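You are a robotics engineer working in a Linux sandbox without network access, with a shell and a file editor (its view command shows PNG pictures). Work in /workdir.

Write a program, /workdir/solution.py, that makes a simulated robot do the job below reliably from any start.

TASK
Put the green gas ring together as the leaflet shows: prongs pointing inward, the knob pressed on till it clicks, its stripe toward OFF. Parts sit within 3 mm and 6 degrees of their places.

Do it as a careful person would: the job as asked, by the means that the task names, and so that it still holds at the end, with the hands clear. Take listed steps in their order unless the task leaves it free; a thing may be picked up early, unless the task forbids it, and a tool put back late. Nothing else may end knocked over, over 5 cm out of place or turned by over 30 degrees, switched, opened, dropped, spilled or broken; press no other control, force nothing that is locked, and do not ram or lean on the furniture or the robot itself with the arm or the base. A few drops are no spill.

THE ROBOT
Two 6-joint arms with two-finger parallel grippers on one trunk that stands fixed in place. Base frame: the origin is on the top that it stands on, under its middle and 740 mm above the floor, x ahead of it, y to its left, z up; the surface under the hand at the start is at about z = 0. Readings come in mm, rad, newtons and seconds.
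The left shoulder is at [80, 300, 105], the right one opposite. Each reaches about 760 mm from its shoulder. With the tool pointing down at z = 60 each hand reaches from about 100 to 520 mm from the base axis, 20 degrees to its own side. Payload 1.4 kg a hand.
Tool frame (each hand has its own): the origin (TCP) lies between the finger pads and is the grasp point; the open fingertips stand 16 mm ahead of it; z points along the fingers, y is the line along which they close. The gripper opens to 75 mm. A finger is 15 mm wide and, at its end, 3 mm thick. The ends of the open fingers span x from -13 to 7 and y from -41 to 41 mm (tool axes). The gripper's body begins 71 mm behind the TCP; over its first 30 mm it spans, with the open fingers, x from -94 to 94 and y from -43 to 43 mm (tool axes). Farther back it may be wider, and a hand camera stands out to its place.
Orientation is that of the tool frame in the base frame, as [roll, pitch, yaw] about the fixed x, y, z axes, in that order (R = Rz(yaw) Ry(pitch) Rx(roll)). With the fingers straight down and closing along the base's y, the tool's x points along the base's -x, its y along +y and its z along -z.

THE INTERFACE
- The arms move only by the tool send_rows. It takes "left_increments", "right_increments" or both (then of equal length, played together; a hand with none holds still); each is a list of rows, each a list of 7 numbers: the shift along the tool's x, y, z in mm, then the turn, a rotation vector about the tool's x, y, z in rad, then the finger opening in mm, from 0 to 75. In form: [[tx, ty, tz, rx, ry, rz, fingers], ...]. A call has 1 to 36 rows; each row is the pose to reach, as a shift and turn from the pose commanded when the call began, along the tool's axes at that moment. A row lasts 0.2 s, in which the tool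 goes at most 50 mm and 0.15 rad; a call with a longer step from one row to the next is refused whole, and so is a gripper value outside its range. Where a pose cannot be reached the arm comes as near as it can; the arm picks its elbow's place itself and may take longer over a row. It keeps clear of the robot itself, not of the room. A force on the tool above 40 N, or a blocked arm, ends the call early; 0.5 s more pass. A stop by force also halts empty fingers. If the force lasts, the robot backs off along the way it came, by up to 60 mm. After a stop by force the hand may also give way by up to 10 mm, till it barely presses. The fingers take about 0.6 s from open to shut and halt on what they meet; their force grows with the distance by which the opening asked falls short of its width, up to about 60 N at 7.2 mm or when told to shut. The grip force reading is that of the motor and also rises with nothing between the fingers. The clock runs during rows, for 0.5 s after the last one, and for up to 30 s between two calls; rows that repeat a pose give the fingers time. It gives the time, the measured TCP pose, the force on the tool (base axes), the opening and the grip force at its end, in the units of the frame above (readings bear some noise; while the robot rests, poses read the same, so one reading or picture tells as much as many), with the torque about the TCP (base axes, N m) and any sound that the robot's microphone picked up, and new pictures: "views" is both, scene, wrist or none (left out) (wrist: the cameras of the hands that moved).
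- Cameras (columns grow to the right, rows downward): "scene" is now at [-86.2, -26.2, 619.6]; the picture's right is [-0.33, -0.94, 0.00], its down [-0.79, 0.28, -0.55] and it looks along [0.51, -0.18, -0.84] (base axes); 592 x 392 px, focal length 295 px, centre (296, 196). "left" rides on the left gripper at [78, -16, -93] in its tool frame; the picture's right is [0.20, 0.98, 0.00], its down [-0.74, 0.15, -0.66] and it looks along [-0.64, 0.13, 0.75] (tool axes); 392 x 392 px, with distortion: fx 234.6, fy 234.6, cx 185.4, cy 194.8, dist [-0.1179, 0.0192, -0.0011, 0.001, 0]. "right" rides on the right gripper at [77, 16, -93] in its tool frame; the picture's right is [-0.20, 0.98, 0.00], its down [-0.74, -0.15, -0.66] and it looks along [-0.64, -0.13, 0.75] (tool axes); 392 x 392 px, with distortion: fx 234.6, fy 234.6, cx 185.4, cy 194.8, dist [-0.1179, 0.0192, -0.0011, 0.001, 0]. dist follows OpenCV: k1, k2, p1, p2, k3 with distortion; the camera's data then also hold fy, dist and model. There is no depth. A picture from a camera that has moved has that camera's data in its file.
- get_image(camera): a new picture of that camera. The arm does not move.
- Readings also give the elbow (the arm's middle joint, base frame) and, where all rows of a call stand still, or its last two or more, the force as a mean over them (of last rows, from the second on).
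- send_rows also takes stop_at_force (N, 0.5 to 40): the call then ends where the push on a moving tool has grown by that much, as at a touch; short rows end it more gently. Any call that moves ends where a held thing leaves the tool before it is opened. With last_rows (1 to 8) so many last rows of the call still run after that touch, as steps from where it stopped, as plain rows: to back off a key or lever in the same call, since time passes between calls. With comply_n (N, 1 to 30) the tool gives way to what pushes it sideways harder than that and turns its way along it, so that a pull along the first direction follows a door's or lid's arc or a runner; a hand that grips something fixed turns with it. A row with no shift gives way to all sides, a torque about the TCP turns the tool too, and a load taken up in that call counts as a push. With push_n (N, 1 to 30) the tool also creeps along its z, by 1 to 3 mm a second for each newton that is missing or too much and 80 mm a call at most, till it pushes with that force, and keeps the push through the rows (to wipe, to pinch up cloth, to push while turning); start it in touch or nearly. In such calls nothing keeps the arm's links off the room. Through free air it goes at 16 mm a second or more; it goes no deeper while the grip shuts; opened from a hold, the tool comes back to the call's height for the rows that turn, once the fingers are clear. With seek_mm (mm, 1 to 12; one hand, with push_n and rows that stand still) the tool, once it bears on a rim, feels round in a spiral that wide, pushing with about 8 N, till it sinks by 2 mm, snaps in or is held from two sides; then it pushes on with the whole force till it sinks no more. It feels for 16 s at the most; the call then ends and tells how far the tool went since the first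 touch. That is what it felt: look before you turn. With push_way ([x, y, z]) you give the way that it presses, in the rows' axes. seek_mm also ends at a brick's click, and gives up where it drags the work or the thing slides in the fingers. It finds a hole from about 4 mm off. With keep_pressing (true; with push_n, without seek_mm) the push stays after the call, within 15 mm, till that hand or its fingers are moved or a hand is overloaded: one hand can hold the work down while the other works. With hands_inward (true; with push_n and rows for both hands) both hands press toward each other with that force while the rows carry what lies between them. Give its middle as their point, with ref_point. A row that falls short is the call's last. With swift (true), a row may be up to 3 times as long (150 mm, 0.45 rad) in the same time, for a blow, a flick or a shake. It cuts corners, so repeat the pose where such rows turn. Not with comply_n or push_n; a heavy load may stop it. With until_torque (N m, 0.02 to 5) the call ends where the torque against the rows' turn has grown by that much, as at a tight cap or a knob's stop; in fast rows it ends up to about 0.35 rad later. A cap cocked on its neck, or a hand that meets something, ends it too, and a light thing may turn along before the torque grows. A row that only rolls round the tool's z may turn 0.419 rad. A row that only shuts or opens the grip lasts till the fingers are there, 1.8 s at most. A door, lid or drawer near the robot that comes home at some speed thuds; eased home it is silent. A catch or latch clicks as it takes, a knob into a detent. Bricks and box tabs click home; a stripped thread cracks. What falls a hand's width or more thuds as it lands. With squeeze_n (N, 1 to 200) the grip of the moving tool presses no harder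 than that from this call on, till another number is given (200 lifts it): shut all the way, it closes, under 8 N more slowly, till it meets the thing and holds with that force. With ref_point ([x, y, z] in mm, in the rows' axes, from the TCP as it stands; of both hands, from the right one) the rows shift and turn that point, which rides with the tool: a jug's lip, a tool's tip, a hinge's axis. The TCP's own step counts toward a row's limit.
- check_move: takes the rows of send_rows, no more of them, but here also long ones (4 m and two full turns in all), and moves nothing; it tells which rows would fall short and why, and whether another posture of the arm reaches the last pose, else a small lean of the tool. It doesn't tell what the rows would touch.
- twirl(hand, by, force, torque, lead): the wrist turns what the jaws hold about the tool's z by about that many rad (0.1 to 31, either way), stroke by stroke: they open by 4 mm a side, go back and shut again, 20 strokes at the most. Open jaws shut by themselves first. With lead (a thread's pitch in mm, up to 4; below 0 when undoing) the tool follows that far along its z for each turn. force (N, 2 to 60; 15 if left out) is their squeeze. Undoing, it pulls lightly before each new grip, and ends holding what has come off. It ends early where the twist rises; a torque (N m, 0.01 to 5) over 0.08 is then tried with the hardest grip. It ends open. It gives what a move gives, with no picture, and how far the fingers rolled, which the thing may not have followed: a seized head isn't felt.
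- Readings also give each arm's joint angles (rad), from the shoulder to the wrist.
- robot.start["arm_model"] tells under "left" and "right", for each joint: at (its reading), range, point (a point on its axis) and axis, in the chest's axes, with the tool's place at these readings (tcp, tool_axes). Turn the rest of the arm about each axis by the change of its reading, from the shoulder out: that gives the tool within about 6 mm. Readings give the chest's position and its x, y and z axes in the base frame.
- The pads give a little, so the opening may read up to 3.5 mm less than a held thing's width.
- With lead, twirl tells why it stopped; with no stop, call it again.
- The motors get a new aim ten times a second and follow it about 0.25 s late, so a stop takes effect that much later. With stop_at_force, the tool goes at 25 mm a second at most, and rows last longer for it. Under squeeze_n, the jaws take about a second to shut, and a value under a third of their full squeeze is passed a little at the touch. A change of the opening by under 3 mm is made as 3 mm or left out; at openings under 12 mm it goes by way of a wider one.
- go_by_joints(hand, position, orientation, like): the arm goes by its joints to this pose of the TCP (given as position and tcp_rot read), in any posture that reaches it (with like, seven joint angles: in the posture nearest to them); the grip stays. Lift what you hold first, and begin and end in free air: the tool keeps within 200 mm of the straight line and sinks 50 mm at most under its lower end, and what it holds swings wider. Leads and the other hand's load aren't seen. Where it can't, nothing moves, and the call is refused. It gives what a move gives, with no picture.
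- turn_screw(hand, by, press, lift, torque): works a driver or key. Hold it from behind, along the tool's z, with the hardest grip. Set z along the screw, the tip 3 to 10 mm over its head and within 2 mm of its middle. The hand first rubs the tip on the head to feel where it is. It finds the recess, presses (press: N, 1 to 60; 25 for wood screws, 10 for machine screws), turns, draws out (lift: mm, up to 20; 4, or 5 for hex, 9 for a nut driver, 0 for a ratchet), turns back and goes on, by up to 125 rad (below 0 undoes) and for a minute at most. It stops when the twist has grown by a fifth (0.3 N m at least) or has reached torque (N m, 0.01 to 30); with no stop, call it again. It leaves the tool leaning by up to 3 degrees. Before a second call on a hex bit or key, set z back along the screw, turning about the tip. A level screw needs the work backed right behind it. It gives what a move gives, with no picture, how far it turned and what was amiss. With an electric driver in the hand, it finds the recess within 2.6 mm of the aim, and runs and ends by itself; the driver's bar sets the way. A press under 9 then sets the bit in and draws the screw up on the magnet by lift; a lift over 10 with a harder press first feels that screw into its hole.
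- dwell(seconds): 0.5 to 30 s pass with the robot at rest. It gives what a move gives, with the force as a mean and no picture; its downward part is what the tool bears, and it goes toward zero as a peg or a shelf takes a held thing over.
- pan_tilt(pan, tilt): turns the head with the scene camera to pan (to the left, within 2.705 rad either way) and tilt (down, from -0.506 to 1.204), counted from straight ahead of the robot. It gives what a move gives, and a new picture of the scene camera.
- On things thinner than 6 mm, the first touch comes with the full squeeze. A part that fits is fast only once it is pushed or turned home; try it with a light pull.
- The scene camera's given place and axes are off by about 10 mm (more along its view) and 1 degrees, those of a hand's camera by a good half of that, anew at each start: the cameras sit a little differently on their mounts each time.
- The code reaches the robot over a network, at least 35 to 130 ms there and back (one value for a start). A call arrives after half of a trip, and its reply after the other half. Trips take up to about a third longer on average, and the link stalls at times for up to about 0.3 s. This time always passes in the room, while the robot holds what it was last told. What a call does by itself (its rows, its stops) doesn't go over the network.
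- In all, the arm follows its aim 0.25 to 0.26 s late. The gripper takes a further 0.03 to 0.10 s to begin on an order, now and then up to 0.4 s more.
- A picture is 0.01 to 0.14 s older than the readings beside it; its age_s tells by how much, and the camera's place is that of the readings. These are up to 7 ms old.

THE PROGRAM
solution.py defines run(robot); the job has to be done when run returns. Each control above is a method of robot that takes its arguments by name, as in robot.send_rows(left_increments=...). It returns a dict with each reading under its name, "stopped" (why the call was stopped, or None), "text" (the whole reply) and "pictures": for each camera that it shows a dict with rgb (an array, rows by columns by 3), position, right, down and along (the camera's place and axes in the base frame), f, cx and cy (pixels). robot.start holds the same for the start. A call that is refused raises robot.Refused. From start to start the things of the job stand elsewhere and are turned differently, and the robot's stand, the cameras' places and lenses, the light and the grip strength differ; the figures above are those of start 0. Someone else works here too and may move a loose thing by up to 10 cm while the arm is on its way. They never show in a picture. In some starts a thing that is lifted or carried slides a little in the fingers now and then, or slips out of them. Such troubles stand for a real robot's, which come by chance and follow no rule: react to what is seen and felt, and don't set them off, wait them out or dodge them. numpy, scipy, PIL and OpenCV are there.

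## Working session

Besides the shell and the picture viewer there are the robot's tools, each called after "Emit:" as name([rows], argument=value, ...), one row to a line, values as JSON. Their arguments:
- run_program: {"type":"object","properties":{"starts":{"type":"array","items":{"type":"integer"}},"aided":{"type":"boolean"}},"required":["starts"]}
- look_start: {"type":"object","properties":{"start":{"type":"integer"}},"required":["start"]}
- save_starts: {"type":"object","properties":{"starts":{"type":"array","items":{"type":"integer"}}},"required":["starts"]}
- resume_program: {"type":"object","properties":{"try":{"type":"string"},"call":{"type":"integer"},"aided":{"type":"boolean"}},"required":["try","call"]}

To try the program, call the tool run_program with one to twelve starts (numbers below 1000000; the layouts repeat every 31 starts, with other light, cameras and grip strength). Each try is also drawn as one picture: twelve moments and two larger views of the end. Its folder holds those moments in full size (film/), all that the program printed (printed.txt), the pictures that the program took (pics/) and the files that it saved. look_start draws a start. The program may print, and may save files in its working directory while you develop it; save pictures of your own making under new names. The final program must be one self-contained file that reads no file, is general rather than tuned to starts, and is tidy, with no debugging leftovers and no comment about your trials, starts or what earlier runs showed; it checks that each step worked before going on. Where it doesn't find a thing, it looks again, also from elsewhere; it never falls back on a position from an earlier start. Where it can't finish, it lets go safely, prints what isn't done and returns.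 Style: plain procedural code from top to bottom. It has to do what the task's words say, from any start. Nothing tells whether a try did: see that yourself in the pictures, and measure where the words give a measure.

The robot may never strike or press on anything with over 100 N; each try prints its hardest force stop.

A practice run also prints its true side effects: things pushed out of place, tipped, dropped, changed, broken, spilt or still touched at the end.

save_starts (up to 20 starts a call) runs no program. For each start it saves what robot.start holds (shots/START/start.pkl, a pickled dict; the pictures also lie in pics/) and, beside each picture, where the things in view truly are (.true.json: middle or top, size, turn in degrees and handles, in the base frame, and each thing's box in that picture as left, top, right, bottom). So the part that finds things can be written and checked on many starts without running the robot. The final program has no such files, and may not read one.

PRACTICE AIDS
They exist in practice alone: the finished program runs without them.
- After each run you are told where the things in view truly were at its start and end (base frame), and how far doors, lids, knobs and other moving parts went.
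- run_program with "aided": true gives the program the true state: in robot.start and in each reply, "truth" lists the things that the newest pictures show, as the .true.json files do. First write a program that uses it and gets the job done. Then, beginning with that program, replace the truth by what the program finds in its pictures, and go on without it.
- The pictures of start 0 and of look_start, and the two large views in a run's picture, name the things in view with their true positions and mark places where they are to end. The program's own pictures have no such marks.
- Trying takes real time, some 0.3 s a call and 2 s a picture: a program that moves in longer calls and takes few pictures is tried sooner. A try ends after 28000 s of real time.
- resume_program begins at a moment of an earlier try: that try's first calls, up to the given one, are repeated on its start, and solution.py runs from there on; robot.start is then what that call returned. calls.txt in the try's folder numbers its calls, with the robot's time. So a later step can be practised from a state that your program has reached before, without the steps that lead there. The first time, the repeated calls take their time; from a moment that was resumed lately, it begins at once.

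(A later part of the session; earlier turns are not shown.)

```bash
cd /workdir; cat src/l_find.py src/m_run.py; cat dev/hook.py dev/t5.py dev/tr.sh
```

```text
# ---------------------------------------------------------------------------
# Finding things: the head's camera suggests places, and a hand's camera confirms them
# ---------------------------------------------------------------------------

# Against the table, as logarithms: the least and most brightness, and the least and most of blue over red.
LOOKS = {"dish": (-1.3, -0.2, 0.15, 0.8), "ring": (-1.2, 0.3, -2.0, -0.45), "head": (-0.4, 0.6, -0.03, 0.12),
         "cap": (-1.5, -0.35, -0.06, 0.1), "knob": (-2.2, -0.45, -0.06, 0.12)}


def robot_balls(eye):
    """The mast's foot and both arms with their loads, but for the lower arm that carries this camera."""
    balls = [(-30, 0, 0, 45)]
    for hand in SIDE:
        (shoulder, elbow, wrist, roller), T = links(hand, joints(hand))
        base = foot(hand) * [1, 1, 0]
        balls += [(*(base + [x, y, 0]), 16) for x in (-18, 0, 18) for y in range(-84, 85, 14)]
        balls += [(*p, 34) for p in np.linspace(base + 20 * UP, shoulder, 5)]
        balls += [(*p, r) for p, r in zip(np.linspace(shoulder, elbow, 12), np.linspace(34, 54, 12))]
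        if hand != eye:
            balls += [(*p, 38) for p in [*np.linspace(elbow, wrist, 10), roller]]
            balls += [(*apply(T, ball[:3]), max(ball[3], 18)) for ball in carried_balls(hand)]
    return np.array(balls)


def beside_robot(shot, camera):
    mask, balls = np.zeros(shot["rgb"].shape[:2], np.uint8), robot_balls(shot.get("hand"))
    for X, radius in zip(apply(inv(camera), balls[:, :3]), balls[:, 3]):
        if X[2] > max(radius, 0.45 * norm(X)):
            cv2.circle(mask, tuple(project(shot, X).round().astype(int)), int(radius * shot["f"] / X[2]), 1, -1)
    return mask == 0


def close_shot(hand):
    shot = without_load(snap(hand))
    return dict(shot, camera=camera_of(shot), free=shot["free"] & beside_robot(shot, camera_of(shot)))


def survey():
    """Pictures of the whole table from the head and the hands, with the folded arms turned one way and then another."""
    shots = []
    for turn in (0.0, PARKED):
        for hand in SIDE:
            park(hand, turn)
        for pan in (-0.75, 0.0, 0.75):
            shot = dict(call("pan_tilt", pan=pan, tilt=0.95)["pictures"]["scene"])
            shot["camera"] = pose(shot["position"], np.array([shot["right"], shot["down"], shot["along"]]).T)
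            shots.append(dict(shot, free=beside_robot(shot, shot["camera"])))
    return shots + [close_shot(hand) for hand in SIDE]


def look_at(point, distance=240):
    """A picture of a point from the nearest hand that can see it, each time from somewhere else; or None."""
    now["looks"] += 1
    for hand in sorted(SIDE, key=lambda h: norm(point - foot(h)) + 200 * (h in now["held"])):
        if viewpoints(hand, point, distance):
            park(other(hand))
            calibrate(hand)
            if any(travel(hand, q) for q in viewpoints(hand, point, distance, now["looks"])[:8]):
                return close_shot(hand)
    return None


def calibrate(hand):
    """Learns the camera's mount from the fingers, and the joints' offsets from unlike views of the stove."""
    if hand in now["calibrated"]:
        return
    for opening in (20, 75):
        set_fingers(hand, opening)
        sight_fingers(snap(hand))
    seen = []
    for q in viewpoints(hand, apply(where("stove"), [-20, 0, 60]), 210, now["looks"]):
        if len(seen) < 3 and all(abs(q[5] - p[5]) > 0.6 for p in seen) and travel(hand, q):
            see_base(snap(hand), "stove")
            seen.append(q)
    now["calibrated"].add(hand)


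def settled_fit(shot, shape, T, covariance):
    """The fit of a shape near T (base frame), with its pose put back flat on the table."""
    fit = locate(shot, shape, inv(shot["camera"]) @ T, covariance, tries=3)
    if fit:
        U = shot["camera"] @ fit["pose"]
        eye, middle = shot["camera"][:3, 3], U[:3, 3]
        fit["place"] = flat(*(eye + (middle - eye) * eye[2] / (eye[2] - middle[2]))[:2], yaw_of(U))
    return fit


def stove_in(shot, thorough):
    """The stove's fit in a picture from the head, or None. It is sought near what looks green, or all over the table."""
    centre, radius = np.array([300.0, 0.0]), 700
    if not thorough:
        places = grid_round(centre, radius, 6) + 30 * UP
        X = apply(inv(shot["camera"]), places)
        u, v = project(shot, X[in_picture(shot, X)]).round().astype(int).T
        red, green, blue = np.log(shot["rgb"][v, u] + 4.0).T
        greens = places[in_picture(shot, X)][(green - red > 0.3) & (green - blue > 0) & (green - blue < 0.4)]
        if (greens[:, 0] < 600).sum() < 8:
            return None
        centre, radius = np.median(greens[greens[:, 0] < 600], axis=0), 230
    found = scan(shot, loaded("stove"), centre, radius, np.arange(-75, 76, 5) * DEG, 6)
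    fits = [settled_fit(shot, loaded("stove"), T, spread(8, 8, 8, 1.5, 1.5, 3)) for _, T in found]
    return max([fit for fit in fits if fit and fit["share"] > 0.5], key=evidence, default=None)


def evidence(fit):
    return fit["share"] * min(fit["amount"], 120)


def find_stove():
    """Finds the stove and, the first time, what stands round it."""
    shots = survey()
    fits = [fit for shot in shots if (fit := stove_in(shot, False))] or [fit for shot in shots if (fit := stove_in(shot, True))]
    if not fits:
        raise Lost("stove")
    T = max(fits, key=evidence)["place"]
    trace("  stove", [int(100 * f["share"]) for f in fits])
    note("stove", T)
    suppose("stove", T, on_table(14, 2))
    if "frame" not in room:
        room["frame"] = T
        find_leaflet(shots)
        for names in (["rack"], list(LOOKS)):
            for _, name, place in best_apart([s for shot in shots for s in spot(shot, names, T[:3, 3], 560)]):
                note(name, place)
        widen_fence()
    now["lost"].discard("stove")
    if shot := look_at(apply(T, [-20, 0, 60])):
        see_base(shot, "stove")


def find_leaflet(shots):
    """Makes the leaflet behind the stove an obstacle; if it cannot be made out, all the room where it might stand."""
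    stove, found = where("stove"), []
    for shot in shots:
        for score, T in scan(shot, BASES["leaflet"], apply(stove, [190, 0, 0]), 190, yaw_of(stove) + np.arange(-18, 19, 3) * DEG, 7)[:2]:
            fit = settled_fit(shot, BASES["leaflet"], T, spread(5, 5, 6, 1, 1, 2))
            if fit and score > 0.41 and fit["share"] > 0.62:
                found.append((score * fit["share"], fit["place"]))
    if found:
        note_leaflet(max(found, key=lambda f: f[0])[1], 25)
    else:
        obstacles["leaflet"], room["back"] = leaning_box(stove @ pose([135, 0, 0]), -330, 330), 150
    widen_fence()


def note_leaflet(T, pad):
    things["leaflet"] = dict(pose=T, on=None)
    obstacles["leaflet"] = leaning_box(T @ pose([-pad, 0, 0]), -210 - pad, 210 + pad)
    room["back"] = (inv(room["frame"]) @ T)[0, 3]


def measure_leaflet():
    now["lost"].discard("leaflet")
    if "leaflet" in things and (shot := look_at(apply(where("leaflet"), [20, 0, 40]), 340)):
        suppose("loose", where("leaflet"), on_table(14, 1.5))
        fit = sight_standing(shot, "loose", BASES["leaflet"], 0.5)
        trace("  leaflet", fit and fit["share"], where("leaflet")[:2, 3], place_of("loose")[:2, 3])
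        if fit:
            note_leaflet(place_of("loose"), 8)


def widen_fence():
    """Sets the fence round all places that the kit has been seen at."""
    room["kit"] += [apply(where(name), circle(radius_of(name), 0, 8)) for name in things if name in obstacles and name != "leaflet"]
    sideways = apply(inv(room["frame"]), np.vstack(room["kit"]))[:, 1]
    fence(room["frame"], room["back"], min(sideways.min(), -300), max(sideways.max(), 300))


def unlikeness(shot, name, T):
    """How far the colours on and round a part at T (camera frame) are from those of that part on the bare table."""
    body = covered(shot, shape_of(name), T, 0).astype(np.uint8)
    size = np.sqrt(body.sum())
    inside = ~widened(1 - body, 1) & shot["free"]
    around = widened(body, int(3 + size / 6)) & ~widened(body, int(2 + size / 20)) & shot["free"]
    if inside.sum() < 0.4 * body.sum() or around.sum() < 8:
        return 1.0
    colours = np.log(shot["rgb"] + 4.0)
    table = np.median(colours[around], axis=0)
    part, near = np.median(colours[inside], axis=0) - table, colours[around] - table
    darkest, brightest, reddest, bluest = LOOKS[name]

    def beyond(value, low, high):
        return max(low - value, value - high, 0)

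    return (0.6 * np.mean((np.abs(near.mean(1)) > 0.25) | (np.ptp(near, axis=1) > 0.12))
            + 0.3 * beyond(part.mean(), darkest, brightest) + 2 * beyond(part[2] - part[0], reddest, bluest)
            + 2 * beyond(table[0] - table[2], -0.14, 0.18))


def spot(shot, names, centre, radius):
    """(rating, name, pose) for the places where a picture seems to show one of these things on the table."""
    shot, view = dict(shot), inv(shot["camera"])
    for name, site in things.items():
        if name in obstacles and name not in names and site["on"] not in names and (name not in LOOKS or site["on"]):
            shot["free"] = shot["free"] & ~covered(shot, shape_of(name), view @ where(name), 2)
    fixed = [obstacles[name] for name in ("stove", "leaflet", "wall", "mast", *SIDE)]
    found = []
    for name in names:
        shape = loaded(name) if name == "rack" else shape_of(name)
        yaws, step = {"rack": (np.arange(0, 360, 12), 8), "knob": (np.arange(0, 360, 45), 4)}.get(name, ([0], 4))
        for _, T in scan(shot, shape, centre, radius, np.multiply(yaws, DEG), step):
            fit = settled_fit(shot, shape, T, spread(step, step, 4, 1, 1, 180 / len(yaws) if len(yaws) > 1 else 0.1))
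            if fit and name == "knob" and turned_round(shot, fit["pose"]):
                fit = settled_fit(shot, shape, fit["place"] @ pose(R=rz(np.pi)), spread(2, 2, 4, 1, 1, 8))
            if fit and gaps(fit["place"][None, :3, 3] + 30 * UP, 0, fixed).min() > -25:
                whole = visible_edges(shot, shape, fit["pose"], cropped=False)["weight"].sum()
                rating = fit["share"] * min(1, 0.3 + fit["amount"] / whole)
                found.append((rating - (unlikeness(shot, name, fit["pose"]) if name in LOOKS else 0), name, fit["place"]))
    return sorted([sighting for sighting in found if sighting[0] > 0.25], key=lambda sighting: -sighting[0])


def best_apart(sightings):
    """The best sighting of each thing, where no better one of another thing lies."""
    best = []
    for rating, name, T in sorted(sightings, key=lambda sighting: -sighting[0]):
        if all(name != n and norm((T - U)[:3, 3]) > 0.9 * (radius_of(name) + radius_of(n)) for _, n, U in best):
            best.append((rating, name, T))
    return best


def rivals(name):
    """The things that are looked for together, so that none is taken for another."""
    held = [h["name"] for h in now["held"].values()]
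    return [name] if name == "rack" else [n for n in LOOKS if n not in held and (n == name or not on_stove(n))]


def places_to_look(name):
    """Where it was last; what new pictures suggest; what the arms hide from the head; and then all round the stove."""
    stove, last = where("stove")[:3, 3], now["last place"].get(name)
    if last is not None:
        yield from (last, last)
    shots = survey()
    sightings = [s for shot in shots for s in spot(shot, rivals(name), stove, 620)]
    yield from [T[:3, 3] for rating, n, T in best_apart(sightings) if n == name and rating > 0.4]
    eye = shots[0]["camera"][:3, 3]
    hidden_places = [eye + (foot(hand) * [1, 1, 0] + z * UP - eye) * eye[2] / (eye[2] - z) for hand in SIDE for z in (150, 350)]
    places = [p for p in hidden_places if norm(p - stove) < 560] + [T[:3, 3] for _, n, T in sightings if n == name][:4]
    places += sorted(grid_round(stove, 520, 170), key=lambda p: norm(p - (stove if last is None else last)))
    for i, place in enumerate(places):
        if gaps(place[None], 0, [obstacles["wall"]])[0] > 80 and all(norm(place - p) > 60 for p in places[:i]):
            yield place


def found_at(name, sites):
    """Looks for a part at these sites of the stove or rack, the nearest to its last place first."""
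    for site in sorted(sites, key=lambda site: norm(in_room(site)[:3, 3] - now["last place"][name])):
        for _ in range(2):
            shot = look_at(apply(in_room(site), [0, 0, 20]), 190)
            fit = shot and see_placed(shot, name, site)
            if fit and fit["share"] > 0.5 and norm(fit["miss"][:2]) < 4 and fit["miss"][2] < 10:
                now["lost"].discard(name)
                note(name, site["pose"], site["on"])
                check_placed(name, shot)
                return True
    return False


def find_prong(name):
    if not found_at(name, free_sites()):
        raise Hopeless(f"the {name} has fallen")


def find(name):
    """Searches for the rack or a loose part till a hand's camera shows it clearly."""
    if name in ORDER[:4] and norm((now["last place"].get(name, np.inf) - where("stove")[:3, 3])[:2]) < 25:
        if found_at(name, [dict(pose=kind_of(name)["seats"][0], on="stove")]):
            return
    for place in places_to_look(name):
        for _ in range(3):
            shot = look_at(place)
            sightings = best_apart(spot(shot, rivals(name), place, 260)) if shot else []
            trace("  spot", name, " ".join(f"{n} {r:.2f}" for r, n, _ in sightings))
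            for rating, n, T in sightings:
                if rating > 0.46 and (n == name or n not in things or norm((where(n) - T)[:3, 3]) < 140):
                    note(n, T)
                    now["lost"].discard(n)
            if name not in now["lost"]:
                return widen_fence()
            place = next((T[:3, 3] for _, n, T in sightings if n == name), None)
            if place is None:
                break
    raise Setback(f"the {name} is nowhere to be seen")


# ---------------------------------------------------------------------------
# The job
# ---------------------------------------------------------------------------

MOST_SETBACKS, MOST_SECONDS = 14, 2700


def begin(robot):
    now.clear()
    now.update({"robot": robot, "reading": robot.start, "aim": {}, "held": {}, "calibrated": set(), "setbacks": 0,
                "opening": {hand: 75.0 for hand in SIDE}, "sag": {hand: np.zeros(6) for hand in SIDE},
                "lost": {"stove", "leaflet", "rack", *LOOKS}, "last place": {}, "searched": set(), "looks": 0,
                "failed grips": [], "leg": None, "amiss": set(), "snaps": 0})
    begin_belief()
    begin_room()
    things.clear()
    things.update({name: dict(pose=slot, on="rack") for name, slot in zip(PRONGS, SLOTS)})
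    for hand in SIDE:
        take_aim(hand)
        with suppress(Setback):
            park(hand, joints(hand)[0])


def fetch(name, site, choices):
    """Picks up a part, if it is still where it was; else only learns where it is."""
    for hand in {leg["hand"] for leg in choices[:1]} - now["calibrated"]:
        park(other(hand))
        return calibrate(hand)
    leg, before = approach(name, site, choices), where(name)
    see_thing(snap(leg["hand"]), name, 5)
    if norm((where(name) - before)[:3, 3]) < 15:
        trace("LEG", name, leg["hand"], leg["cost"], round(-np.arcsin(leg['grip']['pose'][2,0])/DEG), leg['grip']['width'], site['on'], site['pose'][:2,3].round())
        now["leg"] = leg
        take(name, leg, site)


def deliver(hand):
    """Puts the held part at its site or, where that has failed, back where it came from, to be taken anew."""
    held = now["held"][hand]
    site = held["sites"][held["tries"] % 2]
    held["tries"] += 1
    put(hand, site)
    now["leg"] = None
    if site["on"] and held["name"] != "knob":
        check_placed(held["name"], snap(hand))


def final_check():
    """Looks once more at the parts that lie loose on top."""
    shot = look_at(apply(where("stove"), [0, 0, 90]), 220)
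    for name in ("cap", *PRONGS):
        check_placed(name, shot)
    trace("knob", shot and see_placed(shot, "knob", things["knob"]) and "")


def step():
    """Does the next thing that is needed. True when the job is done."""
    unsought = [name for name in ("rack", *LOOKS) if name in now["lost"] - now["searched"]]
    fallen = [name for name in PRONGS if name in now["lost"]]
    name = next((name for name in ORDER if not seated(name)), None)
    if "stove" in now["lost"]:
        find_stove()
    elif "leaflet" in now["lost"]:
        measure_leaflet()
    elif unsought:
        now["searched"].add(unsought[0])
        find(unsought[0])
    elif now["held"]:
        deliver(*now["held"])
    elif name is None:
        final_check()
        return True
    elif name in PRONGS and "rack" in now["lost"]:
        find("rack")
    elif fallen:
        find_prong(fallen[0])
    elif name in now["lost"]:
        find(name)
    elif now["amiss"]:
        fetch(*plan_part(min(now["amiss"])))
    else:
        fetch(*(plan_prong() if name in PRONGS else plan_part(name)))
    return False


def lose(name):
    now["lost"].add(name)
    now["searched"].discard(name)
    if name in ORDER and name in things:
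        now["last place"][name] = where(name)[:3, 3] * [1, 1, 0]
        forget(name)


def recover(setback):
    """Notes what is lost and gets the hands up and clear."""
    if now["leg"]:
        now["failed grips"].append((now["leg"]["hand"], now["leg"]["grip"]))
    if isinstance(setback, Lost):
        lose(setback.name)
    for hand in SIDE:
        if hand in now["held"] and not holding(hand):
            held = now["held"].pop(hand)
            now["last place"][held["name"]] = (tool(hand) @ held["pose"])[:3, 3] * [1, 1, 0]
            lose(held["name"])
        if hand not in now["held"] and now["opening"][hand] == 0:
            set_fingers(hand, min(reading(hand, "gripper_width") + 14, 75))
        if tool(hand)[2, 3] < 150:
            lift(hand)


def work():
    """Goes step by step till the job is done, and tries again after a setback."""
    while now["setbacks"] < MOST_SETBACKS and now["reading"]["time_s"] < MOST_SECONDS:
        try:
            if step():
                return
        except Setback as setback:
            trace("SETBACK", setback)
            now["setbacks"] += 1
            with suppress(Setback):
                recover(setback)
    raise Hopeless("too much went wrong")


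def set_aside(hand):
    """Leaves the held part where it came from or, failing that, on a bare place of the table."""
    held = now["held"][hand]
    with suppress(Setback):
        return put(hand, held["sites"][1])
    for site in bare_sites(held["name"], tool(hand)[:3, 3]):
        with suppress(Setback):
            if hand in now["held"]:
                put(hand, site)


def run(robot):
    begin(robot)
    try:
        work()
    except Hopeless as reason:
        print(f"Giving up: {reason}.")
    for hand in SIDE:
        if hand in now["held"]:
            set_aside(hand)
        with suppress(Setback):
            if not park(hand):
                lift(hand)
    todo = [name for name in ORDER if not seated(name)]
    print("Not done: " + ", ".join(todo) if todo else "The gas ring is put together.")
import pickle,time,copy
np.set_printoptions(precision=2, suppress=True, linewidth=200)
SHAPES={};LOG=[];SHOTS=[];TXT=open('trace.txt','w')
def trace(*a):
    def f(x):
        if isinstance(x,np.ndarray) and x.shape==(6,):return str(x/[1,1,1,DEG,DEG,DEG])
        if isinstance(x,list) and x and isinstance(x[0],str):return ' | '.join(l for l in x if not l.startswith(('left_','right_','chest','head pan','time_s','truth')) and 'picture' not in l)[:400]
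        if isinstance(x,(float,np.floating)):return '%.2f'%x
        return str(x)
    if a[0]=='SETBACK':LOG.append(copy.deepcopy(dict(why=str(a[1]),things=things,obstacles=obstacles,belief=belief,room=room,now={k:v for k,v in now.items() if k!='robot'})))
    print('%.0f #%d'%(now['reading']['time_s'],len(SHOTS)-1),*map(f,a),file=TXT,flush=True)
_snap=snap
def snap(hand):
    s=_snap(hand);s['n']=len(SHOTS);h=now['held'].get(hand)
    SHOTS.append(dict(shot={k:v for k,v in s.items()},fits=[],truth=TRUTH[0],tool=tool(hand),held=h and dict(name=h['name'],pose=h['pose']),t=now['reading']['time_s']))
    if h and TRUTH[0]:
        c=apply(tool(hand)@h['pose'],sum(bounds(h['shape']))/2)
        ts=[t for t in TRUTH[0] if h['name'].split()[0] in t['name'].replace('gas ring','')]
        if ts:
            t=min(ts,key=lambda t:norm(c-t['centre']));trace('   true',apply(inv(tool(hand)),t['centre']).round(1),(t['centre']-c).round(1),t.get('tilt'),t.get('yaw'),reading(hand,'gripper_width'))
    return s
TRUTH=[None];T0=time.time();CAP=2600;MAXSET=7
class Abort(Exception):pass
class Spy:
    def __init__(s,r):s.r=r;s.Refused=r.Refused;s.start=r.start;TRUTH[0]=r.start.get('truth')
    def __getattr__(s,k):
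        def f(**kw):
            if time.time()-T0>CAP or now.get('setbacks',0)>=MAXSET:raise Abort()
            x=getattr(s.r,k)(**kw)
            if x.get('truth'):TRUTH[0]=x['truth']
            if 'reading' in now and any(w in x['text'] for w in ('sound','heard','click','thud')):trace('SOUND',k,x['text'].split('\n'),[q for q in x if not q.startswith(('left','right'))])
            return x
        return f
_locate=locate
def locate(shot,shape,guess,cov,blockers=(),**k):
    f=_locate(shot,shape,guess,cov,blockers,**k)
    if 'camera' in shot and 'tries' in k:return f
    if 'n' in shot:SHOTS[shot['n']]['fits'].append(dict(shape=SHAPES.setdefault((len(shape['edges']),float(shape['edges'][:,:3].sum())),shape),free=np.packbits(shot['free']),guess=guess,cov=cov,blockers=[b.astype(np.float32) for b in blockers],fit=f,C=camera_of(shot) if 'hand' in shot else None))
    trace('   fit',len(shape['edges']),*(('None',) if f is None else (f['share'],f['merit'],int(f['amount']),twist_to(guess,f['pose']))))
    return f
def dump(): pickle.dump(dict(log=LOG,shots=SHOTS),open('log.pkl','wb'))
_take_aim=take_aim
def take_aim(hand):
    r=now['reading']
    if r.get('stopped') or 'out of reach' in r['text']:trace('STOP',r.get('stopped'),r['text'].split('\n'))
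    _take_aim(hand)
_in_reach=in_reach
def in_reach(hand,aims):
    ok=_in_reach(hand,aims)
    if not ok:trace('  no reach',hand,inverse(hand,aims[-1]).round(2).tolist(),len(aims),now['why'][:200])
    return ok
_run=run
_survey=survey
def survey():
    S=_survey()
    for s in S[:6]:s['n']=len(SHOTS);SHOTS.append(dict(shot=dict(s),fits=[],t=now['reading']['time_s']))
    return S
_find=find
def find(name):
    trace('FIND',name);_find(name);trace('FOUND',name,where(name)[:2,3].round(),round(yaw_of(where(name))/DEG))
_find_stove=find_stove
def find_stove():
    trace('FIND stove');_find_stove();trace('FOUND stove',' '.join('%s %.0f,%.0f'%(n[:2],*where(n)[:2,3]) for n in things if not things[n]['on']))
def run(robot):
    global T0
    T0=time.time()
    try:_run(Spy(robot))
    except Abort:print('aborted',round(time.time()-T0))
    finally:
        trace('real',round(time.time()-T0),'cpu',round(time.process_time()))
        LOG.append(copy.deepcopy(dict(why='end',things=things,obstacles=obstacles,belief=belief,room=room,now={k:v for k,v in now.items() if k!='robot'})));dump()
#!/bin/bash
# tr.sh RUN from to [all]
awk -v a=$2 -v b=$3 '{n=substr($2,2)+0} n>=a&&n<=b' /workdir/runs/$1/trace.txt | { if [ -z "$4" ]; then grep -v "settle\|   fit"; else cat; fi; } | sed -E 's/(left|right) joints allow a turn about the tool.s z of: \[[^]]*\] \|?//; s/the commanded pose is now the measured one//g; s/the (left|right) tool went since the first touch/went/g' | grep -v "STOP stopped in row 3" | cut -c1-${W:-170}
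```

```bash
cd /workdir; cat src/a_geo.py src/b_arm.py src/g_room.py src/f_belief.py; ls runs | tail -12
```

```text
from contextlib import suppress

import cv2
import numpy as np
from scipy.ndimage import gaussian_filter, map_coordinates, maximum_filter
from scipy.sparse.csgraph import dijkstra
from scipy.spatial.transform import Rotation

# ---------------------------------------------------------------------------
# Poses: 4 x 4 matrices, mm and rad
# ---------------------------------------------------------------------------

DEG = np.pi / 180
UP = np.array([0.0, 0.0, 1.0])


def rot(vector):
    return cv2.Rodrigues(np.array(vector, float))[0]


def rot_vector(R):
    return Rotation.from_matrix(R[:3, :3]).as_rotvec()


def pose(p=(0, 0, 0), R=np.eye(3)):
    T = np.eye(4)
    T[:3, :3], T[:3, 3] = R, p
    return T


def rx(a):
    return rot([a, 0, 0])


def ry(a):
    return rot([0, a, 0])


def rz(a):
    return rot([0, 0, a])


def inv(T):
    return pose(-T[:3, :3].T @ T[:3, 3], T[:3, :3].T)


def apply(T, points):
    return np.asarray(points, float) @ T[:3, :3].T + T[:3, 3]


def nudge(T, twist):
    """T shifted and turned along its own axes."""
    return T @ pose(twist[:3], rot(twist[3:]))


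def twist_to(A, B):
    """The twist for which nudge(A, twist) is B."""
    D = inv(A) @ B
    return np.r_[D[:3, 3], rot_vector(D)]


def adjoint(T):
    """Turns a twist about T's own frame into one about the frame that T is given in."""
    R = T[:3, :3]
    return np.block([[R, np.cross(T[:3, 3], R.T).T], [np.zeros((3, 3)), R]])


def spread(x, y, z, about_x, about_y, about_z):
    """A covariance from standard deviations in mm and degrees."""
    return np.diag(np.array([x, y, z, about_x * DEG, about_y * DEG, about_z * DEG]) ** 2)


def yaw_of(T):
    return np.arctan2(T[1, 0], T[0, 0])


def lean_of(T):
    return np.arccos(np.clip(T[2, 2], -1, 1))


def wrap(a):
    return (a + np.pi) % (2 * np.pi) - np.pi


def norm(v):
    return np.linalg.norm(v, axis=-1)


def unit(v):
    return v / (norm(v)[..., None] + 1e-12)


# ---------------------------------------------------------------------------
# The arms
# ---------------------------------------------------------------------------

SIDE = {"left": 1, "right": -1}
UPPER_ARM, FOREARM, ELBOW_BEND, WRIST, HAND, CRANK = 264.0, 252.24, 0.2402, 74.0, 166.2, 44.0
LOWEST = np.array([-2.583, -1.535, 0.33, -1.535, 0.035, -2.059])
HIGHEST = np.array([3.019, 2.059, 3.054, 1.535, 3.106, 2.059])
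DOWN = np.diag([-1.0, 1.0, -1.0])


def other(hand):
    return "left" if hand == "right" else "right"


def foot(hand):
    return np.array([60.0, 300.0 * SIDE[hand], 105.0])


def links(hand, q):
    """The shoulder, elbow, wrist and roll joint, and the tool's pose."""
    s = SIDE[hand]
    A = rz(-s * q[0])
    shoulder = foot(hand) + 20 * A[:, 0]
    elbow = shoulder + UPPER_ARM * A @ ry(q[1]) @ UP
    wrist = elbow + FOREARM * A @ ry(q[1] + q[2] - ELBOW_BEND) @ UP
    R = A @ ry(q[1] + q[2] + q[3])
    roller = wrist + WRIST * R[:, 2]
    R = R @ rx(s * (np.pi / 2 - q[4])) @ rz(-s * q[5])
    return np.array([shoulder, elbow, wrist, roller]), pose(roller + R @ [CRANK, 0, HAND], R)


def forward(hand, q):
    return links(hand, q)[1]


def inverse(hand, T):
    """Joint angles for a tool pose; beyond the arm's length the elbow's angle falls below its range."""
    s = SIDE[hand]
    W = apply(T, [-CRANK, 0, -HAND]) - foot(hand)
    bearing = np.arctan2(W[1], W[0])
    M = rz(-bearing) @ T[:3, :3]
    pitch = np.arctan2(M[0, 2], M[2, 2]) % (2 * np.pi)
    r, z = norm(W[:2]) - 20 - WRIST * np.sin(pitch), W[2] - WRIST * np.cos(pitch)
    c = (r * r + z * z - UPPER_ARM ** 2 - FOREARM ** 2) / (2 * UPPER_ARM * FOREARM)
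    bend = np.arccos(np.clip(c, -1, 1))
    shoulder = np.arctan2(r, z) - np.arctan2(FOREARM * np.sin(bend), UPPER_ARM + FOREARM * np.cos(bend))
    return np.array([-s * bearing, shoulder, bend + ELBOW_BEND, pitch - shoulder - bend - ELBOW_BEND,
                     np.pi / 2 + s * np.arcsin(np.clip(M[1, 2], -1, 1)), -s * np.arctan2(M[1, 0], M[1, 1])])


def leeway(q):
    """How far the joints are from their limits, and the arm from its full length."""
    return min((q - LOWEST).min(), (HIGHEST - q).min(), 1.7 * (1 - np.cos((q[2] - ELBOW_BEND) / 2)))


# ---------------------------------------------------------------------------
# What the arms must keep clear of: boxes by name
# ---------------------------------------------------------------------------

obstacles, room = {}, {}


def box(T, low, high):
    return inv(T @ pose(np.add(low, high) / 2)), np.subtract(high, low) / 2


def bounds(shape):
    corners = shape["triangles"].reshape(-1, 3)
    return corners.min(0), corners.max(0)


def begin_room():
    obstacles.clear()
    room.clear()
    room["kit"] = []
    obstacles["table"] = box(np.eye(4), [-2000, -2000, -100], [2000, 2000, 0])
    obstacles["mast"] = box(pose([-30, 0, 0]), [-90, -50, 0], [50, 50, 700])
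    for hand in SIDE:
        obstacles[hand] = box(flat(*foot(hand)[:2]), [-36, -40, 0], [36, 40, 140])


def leaning_box(T, right, left):
    """A leaflet and its stand, from the pose of its lower edge."""
    return box(T @ pose(R=ry(LEAFLET_LEAN)), [0, right, -50], [130, left, 297])


def fence(frame, back, right, left):
    """Puts up the wall, and keeps the arms high beside the kit, where other things and their leaflets stand."""
    obstacles["wall"] = box(frame, [back + 150, -3000, 0], [back + 900, 3000, 1500])
    for side, edge in (("right side", right), ("left side", left)):
        s = np.sign(edge)
        for layer, start, height in (("low", 45, 55), ("tall", 150, 140)):
            obstacles[side, layer] = box(frame @ pose([0, edge + s * (start + 500), 0]), [-900, -500, 0], [900, 500, height])
        sheet = leaning_box(frame @ pose([50, s * (max(abs(edge) + 30, 430) + 230), 0]), -230, 230)
        obstacles.pop((side, "leaflet"), None)
        if gaps(np.array([foot(hand) for hand in SIDE]), 150, [sheet])[0] > 0:
            obstacles[side, "leaflet"] = sheet


def gripper_balls(hand, opening):
    """The gripper's body, the camera on its stalk and the fingers but for their tips, as rows of x, y, z and radius."""
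    balls = [(x, y, z, 2) for x in np.linspace(-92, 10, 5) for y in np.linspace(-43, 43, 5) for z in (-73, -101)]
    balls += [(85, -18 * SIDE[hand], -103, 22), (45, -12 * SIDE[hand], -130, 20), (-CRANK, 0, -125, 45)]
    for z, front, back, outer, _ in FINGER[:3]:
        for s in (-1, 1):
            balls += [(front, s * (opening / 2 + outer), z, 0), ((front + back) / 2, s * (opening + outer) / 2, z, 2),
                      (back, s * (opening / 2 + 3), z, 2)]
    return np.array(balls)


def tip_balls(opening):
    return np.array([(0, s * (opening / 2 + 1), 12, 5) for s in (-1, 1)])


def shape_balls(shape, T):
    points = apply(T, shape["edges"][::max(1, len(shape["edges"]) // 60), :3])
    return np.c_[points, np.zeros(len(points))]


def gaps(points, radii, boxes):
    """How far the nearest of these balls is from each box."""
    frames, halves = np.array([b[0] for b in boxes]), np.array([b[1] for b in boxes])
    outside = np.abs(points @ frames[:, :3, :3].transpose(0, 2, 1) + frames[:, None, :3, 3]) - halves[:, None]
    return (norm(np.maximum(outside, 0)) + np.minimum(outside.max(2), 0) - radii).min(1)


def arm_gaps(hand, q, balls, boxes):
    """The gaps of the forearm, the wrist and of balls that ride with the tool, at these readings."""
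    (_, elbow, wrist, roller), T = links(hand, q + belief["mean"][OFFSETS[hand]])
    points = np.vstack([apply(T, balls[:, :3]), np.linspace(elbow, wrist, 5), roller])
    return gaps(points, np.r_[balls[:, 3], [45] * 6], boxes)


def fold_gap(hand, q, opening):
    """How far the gripper is from where the robot would stop it for its own upper arm and pedestal."""
    (shoulder, elbow, _, _), T = links(hand, q)
    balls = np.array([(82, -19 * SIDE[hand], -119, 39), (-43, 0, -156, 54), (-26, 0, -80, 66)]
                     + [(x, s * (opening / 2 + y), z, r) for s in (-1, 1)
                        for x, y, z, r in ((1, 16, -60, 36), (-43, -10, -63, 62), (-1, 1, -6, 35))])
    points, along = apply(T, balls[:, :3]), unit(elbow - shoulder)
    nearest = shoulder + np.clip((points - shoulder) @ along, 0, UPPER_ARM)[:, None] * along
    return min((norm(points - nearest) - balls[:, 3]).min() - 22, gaps(points, balls[:, 3], PEDESTAL[hand]).min())


PEDESTAL = {hand: [box(flat(*foot(hand)[:2]), [-x, -y, 0], [x, y, z]) for x, y, z in ((14, 80, 54), (17, 17, 135))]
            for hand in SIDE}
# ---------------------------------------------------------------------------
# What the pictures have taught: one Kalman filter for the joints' offsets, the cameras'
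# mounts, and the poses of the stove and of the loose thing that is being looked at
# ---------------------------------------------------------------------------

OFFSETS = {"left": slice(0, 6), "right": slice(12, 18)}
MOUNT = {"left": slice(6, 12), "right": slice(18, 24)}
SLOT = {"stove": slice(24, 30), "loose": slice(30, 36)}
DRAWN_MOUNT = {hand: pose([77.6, -16 * s, -93.4], rz(-11.71 * DEG * s) @ ry(-41.03 * DEG) @ rz(np.pi / 2))
               for hand, s in SIDE.items()}
PICTURE_NOISE = spread(1.2, 1.0, 1.1, 0.28, 0.28, 0.28)

belief = {}


def begin_belief():
    arm = np.r_[np.array([1.3, 0.5, 0.5, 1.6, 1.6, 3.0]) * DEG, 3.5, 3.5, 6, [0.35 * DEG] * 3]
    belief.update(mean=np.zeros(36), covariance=np.diag(np.r_[arm, arm, np.ones(12)] ** 2))


def on_table(mm, degrees):
    return spread(mm, mm, 0.01, 0.001, 0.001, degrees)


def suppose(slot, T, covariance):
    """Forgets where a thing was and takes it to be about at T."""
    rows, P = SLOT[slot], belief["covariance"]
    belief["mean"][rows], belief[slot] = np.r_[T[:3, 3], 0, 0, 0], T[:3, :3]
    P[rows], P[:, rows] = 0, 0
    P[rows, rows] = covariance


def flat(x, y, yaw=0.0):
    return pose([x, y, 0], rz(yaw))


def place_of(slot, mean=None):
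    state = (belief["mean"] if mean is None else mean)[SLOT[slot]]
    return pose(state[:3], rot(state[3:]) @ belief[slot])


def mount(hand, mean=None):
    return nudge(DRAWN_MOUNT[hand], (belief["mean"] if mean is None else mean)[MOUNT[hand]])


def true_tool(hand, q, mean=None):
    return forward(hand, q + (belief["mean"] if mean is None else mean)[OFFSETS[hand]])


def joints_for(hand, T):
    """The readings at which the tool truly is at T."""
    return inverse(hand, T) - belief["mean"][OFFSETS[hand]]


def camera_of(shot, mean=None):
    return true_tool(shot["hand"], shot["joints"], mean) @ mount(shot["hand"], mean)


def sight(shot, shape, expected, noise, enough):
    """Fits a shape whose pose in the camera's frame is expected(mean), give or take the noise, and learns from it."""
    mean, P = belief["mean"], belief["covariance"]
    guess = expected(mean)
    H = np.array([twist_to(guess, expected(mean + 1e-4 * e)) / 1e-4 for e in np.eye(len(mean))]).T
    C = H @ P @ H.T + noise
    fit = locate(shot, shape, guess, C)
    if fit is None or fit["merit"] < enough:
        return None
    belief["mean"] = mean + P @ H.T @ np.linalg.solve(C, twist_to(guess, fit["pose"]))
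    gain = fit["information"] @ np.linalg.inv(np.eye(6) + C @ fit["information"])
    P = P - P @ H.T @ gain @ H @ P
    belief["covariance"] = (P + P.T) / 2
    return fit


def sight_fingers(shot):
    return sight(dict(shot, free=above_gripper()), fingers_shape(shot["opening"]),
                 lambda mean: inv(mount(shot["hand"], mean)), spread(0.2, 0.2, 0.2, 0.05, 0.05, 0.05), 0.45)


def sight_standing(shot, slot, shape, enough):
    """Fits a thing that is at rest in the room."""
    def expected(mean):
        return inv(camera_of(shot, mean)) @ place_of(slot, mean)

    A = adjoint(inv(expected(belief["mean"])))
    return sight(shot, shape, expected, A @ PICTURE_NOISE @ A.T, enough)


def above_gripper():
    free = np.ones((392, 392), bool)
    free[292:] = False
    return free


def beside_fingers(shot):
    """The pixels of a hand's picture that the gripper leaves free."""
    return above_gripper() & ~covered(shot, fingers_shape(shot["opening"]), inv(mount(shot["hand"])))


023_start48
024_start32
024_start34
024_start48
025_start32
025_start34
025_start47
025_start48
025_start57
025_start65
025_start70
025_start79
```

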